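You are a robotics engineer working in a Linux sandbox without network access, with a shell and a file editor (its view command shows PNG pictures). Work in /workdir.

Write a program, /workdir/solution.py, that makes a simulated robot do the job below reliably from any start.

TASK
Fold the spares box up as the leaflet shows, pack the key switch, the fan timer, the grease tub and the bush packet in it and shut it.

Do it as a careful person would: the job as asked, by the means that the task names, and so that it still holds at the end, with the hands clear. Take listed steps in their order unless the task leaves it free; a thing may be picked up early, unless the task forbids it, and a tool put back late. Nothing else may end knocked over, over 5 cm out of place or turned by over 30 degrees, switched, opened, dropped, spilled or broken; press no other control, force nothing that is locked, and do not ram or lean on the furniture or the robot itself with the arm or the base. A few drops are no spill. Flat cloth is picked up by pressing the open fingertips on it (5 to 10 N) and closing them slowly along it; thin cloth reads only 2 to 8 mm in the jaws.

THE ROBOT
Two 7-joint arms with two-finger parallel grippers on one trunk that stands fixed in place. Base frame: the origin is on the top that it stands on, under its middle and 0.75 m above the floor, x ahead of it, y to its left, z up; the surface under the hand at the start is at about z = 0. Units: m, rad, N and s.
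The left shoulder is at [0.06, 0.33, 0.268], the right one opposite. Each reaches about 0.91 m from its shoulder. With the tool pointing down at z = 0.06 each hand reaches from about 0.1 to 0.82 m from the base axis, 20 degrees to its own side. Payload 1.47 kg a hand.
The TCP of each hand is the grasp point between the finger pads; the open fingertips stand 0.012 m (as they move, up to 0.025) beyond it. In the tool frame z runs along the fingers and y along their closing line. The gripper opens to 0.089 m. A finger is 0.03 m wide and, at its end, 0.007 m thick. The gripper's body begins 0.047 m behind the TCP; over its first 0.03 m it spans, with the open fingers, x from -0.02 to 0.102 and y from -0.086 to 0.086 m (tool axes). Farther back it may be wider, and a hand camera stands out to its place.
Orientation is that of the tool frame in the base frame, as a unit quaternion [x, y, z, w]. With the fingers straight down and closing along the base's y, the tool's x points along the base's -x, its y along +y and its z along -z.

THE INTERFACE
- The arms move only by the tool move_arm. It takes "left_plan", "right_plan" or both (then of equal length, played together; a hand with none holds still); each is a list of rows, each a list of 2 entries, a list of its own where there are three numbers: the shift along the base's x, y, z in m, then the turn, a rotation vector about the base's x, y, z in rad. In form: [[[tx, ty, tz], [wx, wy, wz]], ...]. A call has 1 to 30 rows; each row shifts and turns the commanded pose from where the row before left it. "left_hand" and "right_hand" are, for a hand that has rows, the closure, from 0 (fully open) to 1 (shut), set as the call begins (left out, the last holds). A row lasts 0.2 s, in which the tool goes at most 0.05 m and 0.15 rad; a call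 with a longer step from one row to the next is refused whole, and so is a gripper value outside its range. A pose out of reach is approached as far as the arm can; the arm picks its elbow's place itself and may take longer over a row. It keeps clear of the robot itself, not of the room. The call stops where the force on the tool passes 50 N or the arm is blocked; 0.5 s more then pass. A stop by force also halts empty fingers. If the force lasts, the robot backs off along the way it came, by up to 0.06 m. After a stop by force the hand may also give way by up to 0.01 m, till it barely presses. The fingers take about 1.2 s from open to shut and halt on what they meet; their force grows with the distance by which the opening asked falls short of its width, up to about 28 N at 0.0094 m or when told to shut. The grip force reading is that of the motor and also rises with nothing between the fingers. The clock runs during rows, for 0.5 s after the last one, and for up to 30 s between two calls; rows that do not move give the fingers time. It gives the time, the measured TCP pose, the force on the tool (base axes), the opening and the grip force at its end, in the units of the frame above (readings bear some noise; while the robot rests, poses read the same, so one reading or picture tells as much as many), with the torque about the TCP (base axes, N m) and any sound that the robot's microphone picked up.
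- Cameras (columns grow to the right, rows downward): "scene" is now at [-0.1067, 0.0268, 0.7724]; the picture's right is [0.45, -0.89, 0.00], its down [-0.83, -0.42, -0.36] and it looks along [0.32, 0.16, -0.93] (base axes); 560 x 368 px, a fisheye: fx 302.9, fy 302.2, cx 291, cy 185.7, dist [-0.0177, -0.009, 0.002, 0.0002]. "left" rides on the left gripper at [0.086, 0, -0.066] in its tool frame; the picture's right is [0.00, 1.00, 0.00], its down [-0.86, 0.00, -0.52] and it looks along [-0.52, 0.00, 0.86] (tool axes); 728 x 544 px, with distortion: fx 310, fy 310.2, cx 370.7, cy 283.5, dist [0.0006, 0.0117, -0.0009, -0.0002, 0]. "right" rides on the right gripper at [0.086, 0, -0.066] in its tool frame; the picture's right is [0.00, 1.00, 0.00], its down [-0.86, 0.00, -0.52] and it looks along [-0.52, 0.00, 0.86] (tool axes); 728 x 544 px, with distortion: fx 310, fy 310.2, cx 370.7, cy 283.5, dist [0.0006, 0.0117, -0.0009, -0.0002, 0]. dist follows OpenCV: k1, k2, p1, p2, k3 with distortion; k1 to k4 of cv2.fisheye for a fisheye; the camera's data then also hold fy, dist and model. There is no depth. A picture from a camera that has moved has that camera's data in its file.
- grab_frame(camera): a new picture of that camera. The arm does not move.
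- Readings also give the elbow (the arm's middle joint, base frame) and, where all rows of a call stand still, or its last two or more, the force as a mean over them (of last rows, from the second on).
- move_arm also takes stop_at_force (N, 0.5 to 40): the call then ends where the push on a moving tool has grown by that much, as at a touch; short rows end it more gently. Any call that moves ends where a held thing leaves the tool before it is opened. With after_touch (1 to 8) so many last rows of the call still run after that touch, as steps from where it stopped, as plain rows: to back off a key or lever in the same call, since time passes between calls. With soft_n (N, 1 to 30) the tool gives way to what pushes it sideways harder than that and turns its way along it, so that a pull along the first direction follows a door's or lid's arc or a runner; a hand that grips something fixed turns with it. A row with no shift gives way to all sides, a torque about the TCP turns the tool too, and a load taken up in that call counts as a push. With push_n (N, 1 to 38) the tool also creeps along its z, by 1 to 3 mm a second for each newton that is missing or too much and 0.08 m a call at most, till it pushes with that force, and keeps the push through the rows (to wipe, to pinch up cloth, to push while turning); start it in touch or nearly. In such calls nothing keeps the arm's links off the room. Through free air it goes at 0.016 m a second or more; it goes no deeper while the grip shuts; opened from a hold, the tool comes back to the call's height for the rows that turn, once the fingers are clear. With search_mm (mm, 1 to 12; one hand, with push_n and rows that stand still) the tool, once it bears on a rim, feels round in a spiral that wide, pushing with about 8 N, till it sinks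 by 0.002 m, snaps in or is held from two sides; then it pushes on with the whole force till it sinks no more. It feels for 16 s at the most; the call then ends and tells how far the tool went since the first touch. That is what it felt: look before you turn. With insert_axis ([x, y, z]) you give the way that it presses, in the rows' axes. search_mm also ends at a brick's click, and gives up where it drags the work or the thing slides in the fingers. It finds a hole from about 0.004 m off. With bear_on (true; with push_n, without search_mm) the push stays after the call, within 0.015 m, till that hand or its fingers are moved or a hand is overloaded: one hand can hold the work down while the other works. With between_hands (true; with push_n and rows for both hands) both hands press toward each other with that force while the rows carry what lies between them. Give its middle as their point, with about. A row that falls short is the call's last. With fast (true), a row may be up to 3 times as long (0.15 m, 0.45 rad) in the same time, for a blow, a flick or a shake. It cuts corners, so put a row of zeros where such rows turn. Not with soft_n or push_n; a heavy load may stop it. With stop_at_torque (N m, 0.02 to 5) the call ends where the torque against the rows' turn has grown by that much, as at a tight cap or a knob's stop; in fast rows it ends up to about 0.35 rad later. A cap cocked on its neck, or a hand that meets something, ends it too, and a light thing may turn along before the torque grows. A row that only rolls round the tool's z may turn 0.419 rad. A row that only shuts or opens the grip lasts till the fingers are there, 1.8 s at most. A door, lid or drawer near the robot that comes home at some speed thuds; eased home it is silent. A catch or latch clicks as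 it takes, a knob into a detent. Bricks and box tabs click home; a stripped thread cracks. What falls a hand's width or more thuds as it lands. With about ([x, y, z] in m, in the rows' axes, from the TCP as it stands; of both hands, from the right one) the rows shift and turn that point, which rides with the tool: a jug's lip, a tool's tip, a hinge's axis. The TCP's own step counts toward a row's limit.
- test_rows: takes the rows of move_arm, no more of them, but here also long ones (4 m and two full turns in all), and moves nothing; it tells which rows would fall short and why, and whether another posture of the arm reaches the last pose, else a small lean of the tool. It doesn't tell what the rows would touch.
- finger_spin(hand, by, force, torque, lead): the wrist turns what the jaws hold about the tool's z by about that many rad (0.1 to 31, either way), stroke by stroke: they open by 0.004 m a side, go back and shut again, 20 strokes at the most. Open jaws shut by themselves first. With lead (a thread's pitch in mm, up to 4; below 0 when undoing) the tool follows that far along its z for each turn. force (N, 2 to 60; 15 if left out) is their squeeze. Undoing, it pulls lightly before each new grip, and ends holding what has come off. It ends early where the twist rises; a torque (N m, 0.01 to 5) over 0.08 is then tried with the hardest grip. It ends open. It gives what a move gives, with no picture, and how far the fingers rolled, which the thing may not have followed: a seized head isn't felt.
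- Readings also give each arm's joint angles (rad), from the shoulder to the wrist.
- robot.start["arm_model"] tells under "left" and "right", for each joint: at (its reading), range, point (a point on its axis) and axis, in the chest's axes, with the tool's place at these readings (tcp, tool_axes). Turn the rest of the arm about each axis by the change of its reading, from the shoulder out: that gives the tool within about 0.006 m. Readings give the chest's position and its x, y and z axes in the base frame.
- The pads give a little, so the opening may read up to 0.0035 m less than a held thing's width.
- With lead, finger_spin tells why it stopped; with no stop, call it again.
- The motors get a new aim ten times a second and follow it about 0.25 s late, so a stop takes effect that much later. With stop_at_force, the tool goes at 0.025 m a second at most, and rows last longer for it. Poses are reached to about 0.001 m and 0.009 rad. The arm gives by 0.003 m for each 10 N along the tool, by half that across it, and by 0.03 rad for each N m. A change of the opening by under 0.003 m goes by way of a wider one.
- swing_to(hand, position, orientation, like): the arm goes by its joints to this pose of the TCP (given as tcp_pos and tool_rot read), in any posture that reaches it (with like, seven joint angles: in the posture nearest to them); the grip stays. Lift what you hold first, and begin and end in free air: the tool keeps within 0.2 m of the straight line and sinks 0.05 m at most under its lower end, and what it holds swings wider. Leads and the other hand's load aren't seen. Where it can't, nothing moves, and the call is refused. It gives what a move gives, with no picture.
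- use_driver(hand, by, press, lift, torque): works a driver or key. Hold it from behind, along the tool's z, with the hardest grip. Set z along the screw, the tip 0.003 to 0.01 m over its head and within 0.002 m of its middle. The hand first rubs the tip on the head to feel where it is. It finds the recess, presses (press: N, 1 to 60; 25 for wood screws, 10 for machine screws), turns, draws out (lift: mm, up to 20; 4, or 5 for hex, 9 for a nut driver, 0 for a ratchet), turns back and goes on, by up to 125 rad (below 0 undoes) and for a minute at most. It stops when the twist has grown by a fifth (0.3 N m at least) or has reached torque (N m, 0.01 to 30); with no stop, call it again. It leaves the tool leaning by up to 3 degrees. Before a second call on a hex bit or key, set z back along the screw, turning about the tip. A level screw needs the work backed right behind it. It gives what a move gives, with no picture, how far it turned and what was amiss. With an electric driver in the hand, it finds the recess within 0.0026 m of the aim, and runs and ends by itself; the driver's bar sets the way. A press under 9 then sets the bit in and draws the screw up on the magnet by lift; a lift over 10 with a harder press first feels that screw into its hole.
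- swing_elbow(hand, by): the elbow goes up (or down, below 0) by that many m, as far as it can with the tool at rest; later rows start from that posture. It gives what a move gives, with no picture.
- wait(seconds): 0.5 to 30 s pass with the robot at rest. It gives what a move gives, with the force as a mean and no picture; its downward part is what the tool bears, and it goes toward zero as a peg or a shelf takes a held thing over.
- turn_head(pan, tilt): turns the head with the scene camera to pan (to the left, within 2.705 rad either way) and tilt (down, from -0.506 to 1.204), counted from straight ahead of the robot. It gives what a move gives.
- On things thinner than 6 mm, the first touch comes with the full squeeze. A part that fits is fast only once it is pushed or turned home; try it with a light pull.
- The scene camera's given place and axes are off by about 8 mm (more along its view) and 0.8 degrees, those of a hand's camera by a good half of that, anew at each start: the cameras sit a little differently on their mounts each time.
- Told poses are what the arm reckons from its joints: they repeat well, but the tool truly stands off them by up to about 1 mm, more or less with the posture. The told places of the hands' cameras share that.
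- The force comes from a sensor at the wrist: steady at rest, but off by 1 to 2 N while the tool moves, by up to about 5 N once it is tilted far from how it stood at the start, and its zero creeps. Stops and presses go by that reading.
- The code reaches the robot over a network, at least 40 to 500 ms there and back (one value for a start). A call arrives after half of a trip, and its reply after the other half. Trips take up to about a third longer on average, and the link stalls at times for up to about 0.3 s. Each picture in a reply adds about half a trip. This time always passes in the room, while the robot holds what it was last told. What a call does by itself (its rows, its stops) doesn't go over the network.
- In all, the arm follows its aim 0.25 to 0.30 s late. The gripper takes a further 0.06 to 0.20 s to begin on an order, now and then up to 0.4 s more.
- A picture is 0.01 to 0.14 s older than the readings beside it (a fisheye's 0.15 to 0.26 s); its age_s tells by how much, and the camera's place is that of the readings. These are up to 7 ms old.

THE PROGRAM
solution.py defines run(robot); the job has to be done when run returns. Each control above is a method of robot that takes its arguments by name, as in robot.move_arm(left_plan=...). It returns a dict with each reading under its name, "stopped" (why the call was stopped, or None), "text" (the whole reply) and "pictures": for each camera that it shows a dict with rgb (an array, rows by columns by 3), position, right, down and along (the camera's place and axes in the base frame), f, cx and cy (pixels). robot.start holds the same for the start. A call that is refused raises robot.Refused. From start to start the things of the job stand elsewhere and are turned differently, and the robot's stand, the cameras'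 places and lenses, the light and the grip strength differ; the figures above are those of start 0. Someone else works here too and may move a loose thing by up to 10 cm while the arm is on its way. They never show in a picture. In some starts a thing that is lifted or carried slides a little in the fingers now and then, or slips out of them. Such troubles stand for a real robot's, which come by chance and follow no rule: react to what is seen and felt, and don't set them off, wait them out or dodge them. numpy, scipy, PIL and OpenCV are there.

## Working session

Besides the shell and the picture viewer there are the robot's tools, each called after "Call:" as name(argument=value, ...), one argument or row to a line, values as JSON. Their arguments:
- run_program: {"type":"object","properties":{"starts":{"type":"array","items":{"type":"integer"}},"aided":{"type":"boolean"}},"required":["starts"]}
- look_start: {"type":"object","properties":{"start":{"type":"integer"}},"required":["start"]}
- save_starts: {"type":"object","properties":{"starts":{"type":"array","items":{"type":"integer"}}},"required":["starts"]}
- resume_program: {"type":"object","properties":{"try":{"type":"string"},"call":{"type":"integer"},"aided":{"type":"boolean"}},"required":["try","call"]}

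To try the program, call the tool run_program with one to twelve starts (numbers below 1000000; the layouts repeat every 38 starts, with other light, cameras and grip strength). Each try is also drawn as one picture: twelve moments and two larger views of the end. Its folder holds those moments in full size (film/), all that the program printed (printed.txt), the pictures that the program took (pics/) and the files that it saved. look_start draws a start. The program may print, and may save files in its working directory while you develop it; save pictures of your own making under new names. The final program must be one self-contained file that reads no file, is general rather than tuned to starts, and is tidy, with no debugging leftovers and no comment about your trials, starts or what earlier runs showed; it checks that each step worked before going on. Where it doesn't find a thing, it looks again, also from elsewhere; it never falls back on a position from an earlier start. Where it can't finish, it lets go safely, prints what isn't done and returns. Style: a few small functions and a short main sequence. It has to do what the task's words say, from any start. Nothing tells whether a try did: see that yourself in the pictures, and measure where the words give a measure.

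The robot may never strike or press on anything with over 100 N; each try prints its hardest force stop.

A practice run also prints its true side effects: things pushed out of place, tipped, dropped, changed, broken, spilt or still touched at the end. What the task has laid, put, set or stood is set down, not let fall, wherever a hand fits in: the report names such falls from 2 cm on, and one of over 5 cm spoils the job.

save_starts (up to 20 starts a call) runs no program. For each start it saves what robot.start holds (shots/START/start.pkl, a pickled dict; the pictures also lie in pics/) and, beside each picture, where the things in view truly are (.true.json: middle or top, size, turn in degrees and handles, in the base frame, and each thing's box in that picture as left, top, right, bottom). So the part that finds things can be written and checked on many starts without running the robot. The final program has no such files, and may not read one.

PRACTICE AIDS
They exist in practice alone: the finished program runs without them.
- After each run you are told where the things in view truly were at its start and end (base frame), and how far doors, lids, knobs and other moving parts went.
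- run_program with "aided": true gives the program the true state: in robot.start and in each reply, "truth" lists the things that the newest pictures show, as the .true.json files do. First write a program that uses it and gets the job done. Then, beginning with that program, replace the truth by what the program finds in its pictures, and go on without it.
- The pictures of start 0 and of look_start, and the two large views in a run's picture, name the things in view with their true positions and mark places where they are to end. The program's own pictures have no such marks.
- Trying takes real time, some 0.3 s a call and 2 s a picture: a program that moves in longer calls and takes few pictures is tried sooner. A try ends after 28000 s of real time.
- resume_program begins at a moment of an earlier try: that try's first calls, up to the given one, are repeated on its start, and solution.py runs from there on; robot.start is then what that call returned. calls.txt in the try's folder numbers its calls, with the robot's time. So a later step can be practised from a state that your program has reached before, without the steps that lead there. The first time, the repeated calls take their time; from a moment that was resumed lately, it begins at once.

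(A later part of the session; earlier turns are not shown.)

```bash
cd /workdir; ls; ls src dev; wc -l src/*
```

```text
dev
pics
runs
shots
solution.py
src
start0
dev:
cam.py
dry.py
e1.py
e10.py
e11.py
e12.py
e2.py
e3.py
e4.py
e5.py
e6.py
e7.py
e8.py
e9.py
fk.py
kin.py
layouts.py
lib.py
mk.sh
mont.py
probe_data.py
shim.py
t_survey.py
topview.py
vt.py

src:
10_motion.py
20_vision.py
24_table.py
28_bench.py
30_ops.py
90_main.py
  168 src/10_motion.py
  185 src/20_vision.py
   83 src/24_table.py
   71 src/28_bench.py
  324 src/30_ops.py
   24 src/90_main.py
  855 total
```

```bash
cd /workdir; cat src/10_motion.py src/20_vision.py
```

```text
import itertools

import cv2
import numpy as np
from scipy import ndimage
from scipy.spatial.transform import Rotation

LEFT, RIGHT = 'left', 'right'
OTHER = {LEFT: RIGHT, RIGHT: LEFT}
BASES = {LEFT: np.array([60, 330]), RIGHT: np.array([60, -330])}
TIP = 24.0
HALF_FINGER = 15.4
WRIST = 271.0
NEAREST = 192.0
HIGH = 225.0
STILL = [[0, 0, 0], [0, 0, 0]]


class Unfinished(Exception):
    """A step of the job could not be done."""


def unit(degrees):
    return np.array([np.cos(np.radians(degrees)), np.sin(np.radians(degrees))])


def turned(points, degrees):
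    c, s = unit(degrees)
    return np.asarray(points, float) @ np.array([[c, s], [-s, c]])


def heading(hand, xy):
    """The direction from an arm's base to a place on the table."""
    away = np.asarray(xy) - BASES[hand]
    return np.degrees(np.arctan2(away[..., 1], away[..., 0]))


def lean_turn(lean):
    return Rotation.from_rotvec([-lean[1], lean[0], 0], degrees=True)


def attitude(pose):
    return lean_turn(pose[4:]) * Rotation.from_euler('xz', [180, pose[3]], degrees=True)


def tcp(pose):
    return (pose[:3] - attitude(pose).apply([0, 0, TIP])) / 1000


def place(frame, xy, z, azimuth, lean=(0, 0)):
    """A hand pose given in a frame (x, y, yaw) on the table."""
    return np.array([*(frame[:2] + turned(xy, frame[2])), z, azimuth + frame[2], *turned(lean, frame[2])])


def shortening(width):
    """How far fingers opened to this width end short of shut ones."""
    return 54.2 - np.sqrt(55 ** 2 - (width / 2 - 9) ** 2)


class Arms:
    def __init__(self, robot):
        self.robot = robot
        self.reply = dict(robot.start)
        self.aim = {hand: self.pose(hand) for hand in (LEFT, RIGHT)}

    def pose(self, hand):
        rotation = Rotation.from_quat(self.reply[hand + '_tool_rot'])
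        down = rotation.apply([0, 0, 1])
        slant = np.hypot(down[0], down[1]) + 1e-9
        lean = -down[:2] / slant * np.degrees(np.arctan2(slant, -down[2]))
        x = (lean_turn(lean).inv() * rotation).apply([1, 0, 0])
        least = -225 if hand == LEFT else -135
        azimuth = (np.degrees(np.arctan2(x[1], x[0])) - least) % 360 + least
        return np.array([*(1000 * np.array(self.reply[hand + '_tcp_pos']) + TIP * down), azimuth, *lean])

    def force(self, hand):
        return np.array(self.reply[hand + '_contact_force'])

    def width(self, hand):
        return 1000 * self.reply[hand + '_width']

    def rows(self, hand, poses, step, turn):
        line = [self.aim[hand]]
        for pose in poses:
            span = pose - line[-1]
            most = turn if np.delete(span, 3).any() else 22
            count = int(max(np.linalg.norm(span[:3]) / step, np.linalg.norm(span[3:]) / most)) + 1
            line += list(np.linspace(line[-1], pose, count + 1)[1:])
        return [[(tcp(b) - tcp(a)).tolist(), (attitude(b) * attitude(a).inv()).as_rotvec().tolist()]
                for a, b in zip(line, line[1:])]

    def play(self, paths, step=44, turn=8, width=None, **options):
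        """Moves the hands along their paths together; tells whether they got to the end."""
        rows = {hand: self.rows(hand, poses, step, turn) for hand, poses in paths.items()}
        length = max(map(len, rows.values()))
        if width is not None:
            options.update({hand + '_hand': float(np.clip(1 - width / 89, 0, 1)) for hand in paths})
        for first in range(0, length, 30):
            plans = {hand + '_plan': (r + [STILL] * (length - len(r)))[first:first + 30] for hand, r in rows.items()}
            self.reply.update(self.robot.move_arm(**plans, **options))
            short = bool(self.reply['stopped']) or 'out of reach' in self.reply['text']
            if short:
                break
        for hand, poses in paths.items():
            self.aim[hand] = self.pose(hand) if short or 'push_n' in options else poses[-1]
        return not short

    def move(self, hand, *poses, **options):
        return self.play({hand: poses}, **options)

    def touch(self, hand, pose, force=2.0, step=3):
        """Goes toward the pose till the hand meets something; tells whether it did."""
        self.move(hand, pose, step=step, stop_at_force=force)
        return bool(self.reply['stopped'])

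    def raised(self, hand, z):
        pose = self.aim[hand].copy()
        pose[2] = max(pose[2], z)
        return pose

    def over(self, hand, pose, z):
        """The way to a pose from above, crossing at height z or more; the hand spins where it is highest."""
        start, above = self.raised(hand, z), pose.copy()
        above[2] = max(pose[2], z)
        spun = (start if start[2] >= above[2] else above).copy()
        spun[3] = above[3] if start[2] >= above[2] else start[3]
        return [start, spun, above, pose]

    def travel(self, goals, z=70, **options):
        """Takes the hands over what stands on the table to their goals."""
        for _ in range(3):
            arrived = self.play({hand: self.over(hand, pose, z) for hand, pose in goals.items()}, **options)
            self.aim.update({hand: self.pose(hand) for hand in goals})
            if arrived and self.play({hand: [pose] for hand, pose in goals.items()}):
                return
        raise Unfinished('a hand did not get to its place')

    def lift(self, hand, z=70):
        for _ in range(3):
            if self.move(hand, self.raised(hand, z)):
                break
        self.aim[hand] = self.pose(hand)

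    def swing(self, hand, pose):
        """Goes to the pose by the joints, with the elbow straight over the line from the shoulder to the hand."""
        side, bearing = -1 if hand == LEFT else 1, heading(hand, pose[:2])
        self.reply.update(self.robot.swing_to(
            hand=hand, position=tcp(pose).tolist(), orientation=attitude(pose).as_quat().tolist(),
            like=[side * np.radians(bearing), 0, 0, 2.5, 0, 0.8, side * np.radians(bearing - pose[3])]))
        self.aim[hand] = self.pose(hand)

    def hover(self, goals, by_joints=False):
        """Takes the hands, shut, to places high over the table, and sets their elbows straight there."""
        if not by_joints:
            self.travel(goals, z=110, width=0)
        for hand, pose in goals.items():
            if by_joints or abs(self.reply[hand + '_joint angles'][2]) > 0.3:
                self.swing(hand, pose)

    def bear(self, hand, force):
        """Presses down without shoving sideways, and keeps pressing till that hand is moved again."""
        for share in (0.3, 0.55, 0.8, 1):
            eased = self.aim[hand].copy()
            eased[:2] += 0.4 * self.force(hand)[:2]
            if not self.move(hand, *[eased] * 3, push_n=share * force, bear_on=True):
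                return False
            log('bear', self.force(hand), self.pose(hand))
        return True


def mirrored(points):
    return [(-x, y) for x, y in points][::-1]


def across(points):
    return points + mirrored(points)


def paired(name, parent, outward, hinge, outline):
    return {'far ' + name: (parent.replace('side', 'far side'), outward, hinge, outline),
            'near ' + name: (parent.replace('side', 'near side'), 180 - outward, hinge, mirrored(outline))}


# The blank in the box frame (x away from the robot, y toward the front wall).
# Each panel: what it hangs on, the direction it points in, its hinge's distance and its outline.
PANELS = {
    'base': (None, 0, 0, across([(86.5, -71.5), (86.5, 71.5)])),
    **paired('side', 'base', 0, 86.5, [(86.5, -69), (131, -69), (131, 69), (86.5, 69)]),
    **paired('front ear', 'side', 90, 68, [(89, 68), (129, 68), (129, 107), (119, 127), (89, 127)]),
    **paired('back ear', 'side', -90, 68, [(89, -120.5), (119, -120.5), (129, -100), (129, -68), (89, -68)]),
    'front wall': ('base', 90, 71.5, across([(88, 71.5), (88, 117)])),
    'wall top': ('front wall', 90, 117, across([(88, 117), (84, 124)])),
    'inner wall': ('wall top', 90, 124, across([(84, 124), (81, 167), (63, 167), (61, 170), (32, 170), (30, 167)])),
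    'back wall': ('base', -90, 71.5, across([(88, -117), (88, -71.5)])),
    'lid': ('back wall', -90, 117, across([(82, -248), (82, -117)])),
    **paired('wing', 'lid', 0, 82, [(82, -241), (118, -227), (118, -150), (105, -128), (82, -122)]),
    'tuck': ('lid', -90, 248, across([(65, -284.5), (76, -248)])),
}
CARD = 3.0


def ramp(values, low, high):
    return np.clip((values - low) / (high - low), 0, 1)


def rim(outline, spacing):
    """Points along an anticlockwise outline, with their outward normals."""
    points, normals = [], []
    for a, b in zip(np.array(outline), np.roll(outline, -1, 0)):
        length = np.linalg.norm(b - a)
        count = int(length / spacing) + 1
        points += [a + (b - a) * (i + 0.5) / count for i in range(count)]
        normals += [turned((b - a) / length, -90)] * count
    return np.array(points), np.array(normals)


RIMS = {name: rim(panel[3], 4) for name, panel in PANELS.items()}


def panel_frames(box, folds):
    """For each panel the matrix that takes (x, y, off its middle plane, 1) to the base frame."""
    frames = {None: np.eye(4)}
    frames[None][:2, :2], frames[None][:3, 3] = turned(np.eye(2), -box[2]), [*box[:2], CARD / 2]
    for name, (parent, outward, hinge, _) in PANELS.items():
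        out, bend = np.append(unit(outward), 0), np.eye(4)
        bend[:3, :3] = cv2.Rodrigues(np.array([out[1], -out[0], 0]) * np.radians(folds.get(name, 0.0)))[0]
        bend[:3, 3] = hinge * (out - bend[:3, :3] @ out)
        frames[name] = frames[parent] @ bend
    return frames


def on_panel(frame, xy, off=0.0):
    return np.asarray(xy, float) @ frame[:3, :2].T + off * frame[:3, 2] + frame[:3, 3]


class View:
    """A picture with its camera; mount corrects the camera's told place (mm) and axes (degrees)."""

    def __init__(self, picture, mount):
        self.camera, self.mount = picture, mount
        self.eye = 1000 * np.array(picture['position'])
        self.rgb = cv2.GaussianBlur(picture['rgb'].astype(np.float32), (0, 0), 0.7)
        red, green, blue = np.log(self.rgb + 8).transpose(2, 0, 1)
        tint = np.dstack([red - blue, 2 * green - red - blue])
        self.light = self.rgb.max(2)
        greys = tint[(np.abs(tint).max(2) < 0.25) & (self.light > 90)]
        self.tint = tint - np.median(np.vstack([greys, np.zeros((500, 2), np.float32)]), 0)
        self.colour = np.linalg.norm(self.tint, axis=2)
        self.white = ramp(self.colour, 0.42, 0.22) * ramp(self.light, 40, 60)
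        self.wood = ramp(self.tint[..., 0], 0.22, 0.42) * (np.abs(self.tint[..., 1]) < 0.4)

    def project(self, points):
        camera, k = self.camera, self.camera['dist']
        axes = cv2.Rodrigues(np.radians(self.mount[3:]))[0] @ [camera['right'], camera['down'], camera['along']]
        x, y, z = np.moveaxis((points - self.eye) @ axes.T + self.mount[:3], -1, 0)
        if camera['model'] == 'fisheye':
            angle = np.arctan2(np.hypot(x, y), z)
            scale = angle * np.polyval([*k[::-1], 1], angle ** 2) / (np.hypot(x, y) + 1e-9)
            x, y = x * scale, y * scale
        else:
            x, y = np.clip([x, y] / np.maximum(z, 1), -2, 2)
            r2 = x * x + y * y
            scale = np.polyval([k[4], k[1], k[0], 1], r2) + 2 * (k[2] * y + k[3] * x)
            x, y = x * scale + k[3] * r2, y * scale + k[2] * r2
        return np.stack([camera['f'] * x + camera['cx'], camera['fy'] * y + camera['cy']], -1)

    def cover(self, polygons):
        mask = np.zeros(self.light.shape, np.float32)
        for polygon in polygons:
            cv2.fillPoly(mask, [np.round(16 * self.project(polygon)).astype(np.int32)], 1, shift=4)
        return mask


def sample(image, pixels):
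    return cv2.remap(image, np.float32(pixels).reshape(len(pixels), -1, 2), None, cv2.INTER_LINEAR)


def find_edges(view, pixels, normals, reach):
    """Along each normal, the place where white card gives way to a colour, and whether there is one."""
    lines = pixels[:, None] + np.arange(-reach - 3, reach + 4)[:, None] * normals[:, None]
    white, colour, rgb = (sample(image, lines) for image in (view.white, view.colour, view.rgb))
    rise = colour[:, 5:-1] + colour[:, 6:] - colour[:, :-6] - colour[:, 1:-5]
    score = white[:, :-6] * white[:, 1:-5] * ramp(rise, 0.15, 0.6)
    step = ramp(colour[:, 4:-2] - colour[:, 2:-4], -0.5, 0.5)
    best = np.argmax(score * step * (1 - 0.4 * np.abs(np.linspace(-1, 1, 2 * reach + 1))), 1)
    index = np.arange(len(pixels))
    window = rgb[index[:, None], best[:, None] + np.arange(7)]
    window -= window[:, -1:].copy()
    share = np.einsum('ijk,ik->ij', window, window[:, 0]) / (np.sum(window[:, 0] ** 2, 1)[:, None] + 1)
    offset = best - reach - 3.5 + np.clip(share, 0, 1).sum(1)
    return pixels + offset[:, None] * normals, score[index, best] > 0.3


def match_outline(view, box, folds, reach):
    """Pairs points of the box's expected silhouette with the edges that the picture shows."""
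    frames = panel_frames(box, folds)
    faces = {name: CARD / 2 * np.sign((view.eye - frames[name][:3, 3]) @ frames[name][:3, 2]) for name in PANELS}
    cover = view.cover([on_panel(frames[name], PANELS[name][3], faces[name]) for name in PANELS])
    matches = {}
    for name, (points, outward) in RIMS.items():
        pixels, along, beyond = (view.project(on_panel(frames[name], p, faces[name]))
                                 for p in (points, points + turned(outward, 90), points + outward))
        normals = turned(along - pixels, 90) / (np.linalg.norm(along - pixels, axis=1)[:, None] + 1e-9)
        normals *= np.sign(np.sum(normals * (beyond - pixels), 1))[:, None]
        inside, *outside = sample(cover, pixels[:, None] + np.array([[-3], [3], [6]]) * normals[:, None]).T
        shown = (inside > 0.9) & (sum(outside) < 0.1) & (sample(view.light, pixels)[:, 0] > 35)
        edges, found = find_edges(view, pixels, normals, reach)
        matches[name] = (faces[name], shown, found, edges, normals)
    return matches


def fit_box(views, box, folds, calibrate=False):
    """Fits the box's place and folds, or the camera's mount too; also gives the share of the outline that fits."""
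    names = [name for name in folds if folds[name]]
    start = np.array([*box, *[folds[name] for name in names], *(views[0].mount if calibrate else [])], float)
    spread = np.array([50, 50, 15] + [4] * len(names) + [3, 3, 3, 0.3, 0.3, 0.3] * calibrate)

    def unpack(values):
        for view in views if calibrate else []:
            view.mount = values[-6:]
        return values[:3], {**folds, **dict(zip(names, values[3:]))}

    def misses(values):
        frames, gaps = panel_frames(*unpack(values)), []
        for view, matches in zip(views, pairings):
            points = np.vstack([on_panel(frames[name], RIMS[name][0], matches[name][0]) for name in PANELS])
            shown, found, edges, normals = (np.concatenate([m[i] for m in matches.values()]) for i in (1, 2, 3, 4))
            gaps.append(np.where(found, np.sum((edges - view.project(points)) * normals, 1), 99)[shown])
        return np.concatenate(gaps)

    values = start
    for reach in (22, 14, 8, 4, 4):
        pairings = [match_outline(view, *unpack(values), reach) for view in views]
        slopes = np.transpose([misses(values + 0.01 * step) - misses(values) for step in np.diag(spread)]) / 0.01
        for scale in (reach / 2, reach / 4, reach / 5):
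            gaps = misses(values)
            weighted = slopes.T / (1 + (gaps / scale) ** 2) ** 2 / 4
            values = values - spread * np.linalg.solve(weighted @ slopes + np.eye(len(spread)),
                                                       weighted @ gaps + (values - start) / spread)
    gaps = misses(values)
    return *unpack(values), np.sum(np.abs(gaps) < 2) / max(len(gaps), 80)


def likeliest_folds(views, box, folds, ranges):
    """The folds that suit the views best, with some of them tried over a range of angles."""
    def merit(trial):
        matches = [match for view in views for match in match_outline(view, box, trial, 4).values()]
        return sum(np.sum(shown * (2 * found - 1)) for _, shown, found, _, _ in matches)

    trials = [{**folds, **dict(zip(ranges, angles))} for angles in itertools.product(*ranges.values())]
    merits = np.array([merit(trial) for trial in trials])
    log('scan', list(ranges), merit(folds), merits if len(merits) < 20 else merits.max())
    return trials[merits.argmax()] if merits.max() > merit(folds) + 10 else folds
```

```bash
cd /workdir; cat src/24_table.py src/28_bench.py
```

```text
CELL = 4.0
GROUND = np.dstack(np.meshgrid(np.arange(-200, 700, CELL), np.arange(-800, 900, CELL), 0.0, indexing='ij'))
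BLANK = np.vstack([rim(panel[3], 40)[0] for panel in PANELS.values()])
FLAT_ROOM = np.vstack([BLANK, [(168, -45), (168, 45), (-168, -40), (-168, 40), (0, 204)]])
WALLED = np.vstack([rim(across([(88, -248), (88, 73)]), 25)[0], rim(PANELS['tuck'][3], 40)[0], [(0, 95), (-118, -150), (-118, -227)]])
FAR_WING_ROOM = np.vstack([WALLED, [(118, -150), (118, -227), (155, -165)]])
NEAR_WING_ROOM = np.vstack([WALLED, [(-155, -165), (-25, -325), (100, 0), (100, -175)]])


def from_above(views, pick):
    """The most that any view shows of something at each cell of the table."""
    return np.max([sample(np.float32(pick(view)), view.project(GROUND)) for view in views], 0)


def footprint(box, folds, corner, shape):
    mask, frames = np.zeros(shape, np.float32), panel_frames(box, folds)
    for name, panel in PANELS.items():
        cells = (on_panel(frames[name], panel[3])[:, :2] - corner) / CELL
        cv2.fillPoly(mask, [np.round(cells[:, ::-1]).astype(np.int32)], 1)
    return mask


def search_box(views, folds):
    """The place on the table where the box's shape best matches the white that the views show."""
    evidence = np.where(from_above(views, lambda v: v.wood) > 0.5, -1, from_above(views, lambda v: v.white))
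    found = []
    for yaw in range(-180, 180, 3):
        shape = footprint([0, 0, yaw], folds, -82 * CELL, (165, 165))
        border = cv2.dilate(shape, np.ones((11, 11))) - shape
        score = cv2.filter2D(evidence, -1, shape - 2 * border, borderType=cv2.BORDER_CONSTANT)
        score[np.abs(GROUND[..., 0] - 220) > 240] = -np.inf
        found.append((score.max(), *GROUND.reshape(-1, 3)[score.argmax(), :2], yaw))
    return np.array(max(found)[1:])


def free_room(views, box, folds):
    """For each cell, how far the nearest of the other things on the table is (below 0 within one)."""
    own = cv2.dilate(footprint(box, folds, GROUND[0, 0, :2], GROUND.shape[:2]), np.ones((7, 7))) > 0
    coloured = from_above(views, lambda v: (v.colour > 0.3) & (v.wood < 0.1)) > 0.5
    upright = (from_above(views, lambda v: v.white) > 0.5) & (GROUND[..., 0] > 390) & ~own
    taken = (coloured | upright) & (from_above(views, lambda v: v.wood) < 0.95)
    taken = ndimage.binary_closing(ndimage.binary_opening(taken, iterations=2), iterations=6)
    return CELL * (ndimage.distance_transform_edt(~taken) - ndimage.distance_transform_edt(taken)) - 12


def spread_out(points, places):
    """Points of the box frame in the base frame, for each of many places of the box."""
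    flat = np.asarray(points, float) @ [1, 1j]
    moved = flat * np.exp(1j * np.radians(places[..., 2:])) + places[..., :1] + 1j * places[..., 1:2]
    return np.stack([moved.real, moved.imag], -1)


def clearance(room, points, places):
    cells = np.clip((spread_out(points, places) - GROUND[0, 0, :2]) / CELL + 0.5, 0, np.array(room.shape) - 1)
    return room[cells[..., 0].astype(int), cells[..., 1].astype(int)].min(-1)


def best_place(room, points, wish):
    """A place with room for these points of the box frame: as near to the wished one as may be."""
    places = np.stack(np.meshgrid(np.arange(240, 380, 5), np.arange(-260, 261, 5), np.arange(-15, 16, 5)), -1)
    places = places.reshape(-1, 3).astype(float)
    cost = 8 * np.maximum(6 - clearance(room, points, places), 0) + np.abs(places - [*wish, 0]) @ [1, 0.5, 3]
    return places[cost.argmin()]


def slide_path(room, start, goal):
    """A short way for the flat blank that keeps it off the other things, as many places."""
    def lay(stops):
        ends = np.concatenate([np.broadcast_to(start, (len(stops), 1, 3)), stops,
                               np.broadcast_to(goal, (len(stops), 1, 3))], 1)
        return np.concatenate([np.linspace(ends[:, i], ends[:, i + 1], 17, axis=1)[:, 1:] for i in range(3)], 1)

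    random, best = np.random.default_rng(0), np.linspace(start, goal, 4)[1:3]
    for scatter in (90, 90, 60, 40, 25, 15):
        stops = best + random.normal(size=(400, 2, 3)) * [scatter, scatter, scatter / 3]
        stops[0] = best
        paths = lay(stops)
        steps = np.linalg.norm(np.diff(paths, axis=1, prepend=np.broadcast_to(start, (400, 1, 3))) * [1, 1, 2], axis=2)
        trouble = np.maximum(20 - clearance(room, BLANK, paths), 0) + np.maximum(120 - paths[..., 0], 0) / 4
        best = stops[np.argmin(np.sum(steps * (1 + (trouble / 8) ** 2), 1))]
    return np.vstack([start, lay(best[None])[0]])


class Bench:
    """What the robot knows: the box's place and folds, the free room, and how its cameras sit."""

    def __init__(self, arms):
        self.arms, self.box, self.folds, self.room = arms, None, {}, None
        self.mounts = {camera: np.zeros(6) for camera in (LEFT, RIGHT, 'scene')}

    def view(self, camera):
        return View(self.arms.robot.grab_frame(camera=camera)['pictures'][camera], self.mounts[camera])

    def pose(self, xy, z, azimuth, lean=(0, 0)):
        return place(self.box, xy, z, azimuth, lean)

    def leaning(self, hand, spots, lean=(0, 0), toward=None):
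        """Adds to the lean till the wrist is far enough from its own base at these spots of the box frame."""
        away = np.array(spots) - turned(BASES[hand] - self.box[:2], -self.box[2])
        toward = away.mean(0) if toward is None else np.array(toward) * np.sign(away.mean(0) @ toward)
        leans = lean + np.arange(28)[:, None] * toward / np.linalg.norm(toward)
        wrists = away + WRIST * np.sin(np.radians(leans))[:, None]
        return leans[np.minimum(np.linalg.norm(wrists, axis=2).min(1), NEAREST).argmax()]

    def survey(self):
        """Looks over the whole table from several places."""
        arms, views = self.arms, []
        arms.play({hand: [arms.raised(hand, HIGH), np.array([min(pose[0], 320), pose[1], HIGH, *pose[3:]])]
                   for hand, pose in arms.aim.items()}, width=0)
        arms.reply.update(arms.robot.turn_head(pan=0.0, tilt=1.2))
        for x, y, azimuth in ((280, 260, -150), (330, 340, 0), (300, 120, 0)):
            arms.hover({RIGHT: np.array([x, -y, HIGH, -azimuth, 0, 0]), LEFT: np.array([x, y, HIGH, azimuth, 0, 0])},
                       by_joints=not views)
            views += [self.view(camera) for camera in (LEFT, RIGHT, 'scene')[:2 + (y > 300)]]
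        self.box = search_box(views, self.folds)
        self.room = free_room([view for view in views if view.camera['model'] != 'fisheye'], self.box, self.folds)
        log('survey', self.box, true_box())

    def update(self, views, ranges=None):
        """Takes the box's place and folds from the views; tells whether it could be made out."""
        for lost in (False, True):
            box, folds, quality = fit_box(views, search_box(views, self.folds) if lost else self.box, self.folds)
            if ranges:
                box, folds, quality = fit_box(views, box, likeliest_folds(views, box, folds, ranges))
            report(self, box, folds, quality)
            if quality > 0.55:
                self.box = box
                self.folds.update({name: folds[name] for name in ranges or ()})
                return True
        return False

    def look(self, ranges=None):
        """Looks at the box with both hands from above; ranges name folds to measure and angles they may have."""
        for _ in range(3):
            self.arms.hover({LEFT: self.pose((0, 55), HIGH, 90), RIGHT: self.pose((0, -155), HIGH, -90)})
            if self.update([self.view(LEFT), self.view(RIGHT)], ranges):
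                return
            self.survey()
        raise Unfinished('the box cannot be made out')

    def calibrate(self, hand):
        """Finds how the hand's camera sits from views of the flat blank from all round."""
        side, views = 1 if hand == LEFT else -1, []
        for azimuth in (90, -30, -150):
            self.arms.hover({OTHER[hand]: self.pose((20, -50 - 240 * side), HIGH, -90 * side),
                             hand: self.pose((10, -50 + 30 * side), 190, azimuth * side)})
            views.append(self.view(hand))
        box, _, quality = fit_box(views, self.box, {}, calibrate=True)
        log('calibrate', hand, views[0].mount * [1, 1, 1, 10, 10, 10], box, true_box(), 100 * quality)
        if quality > 0.6:
            self.box, self.mounts[hand] = box, views[0].mount
        return quality > 0.6
```

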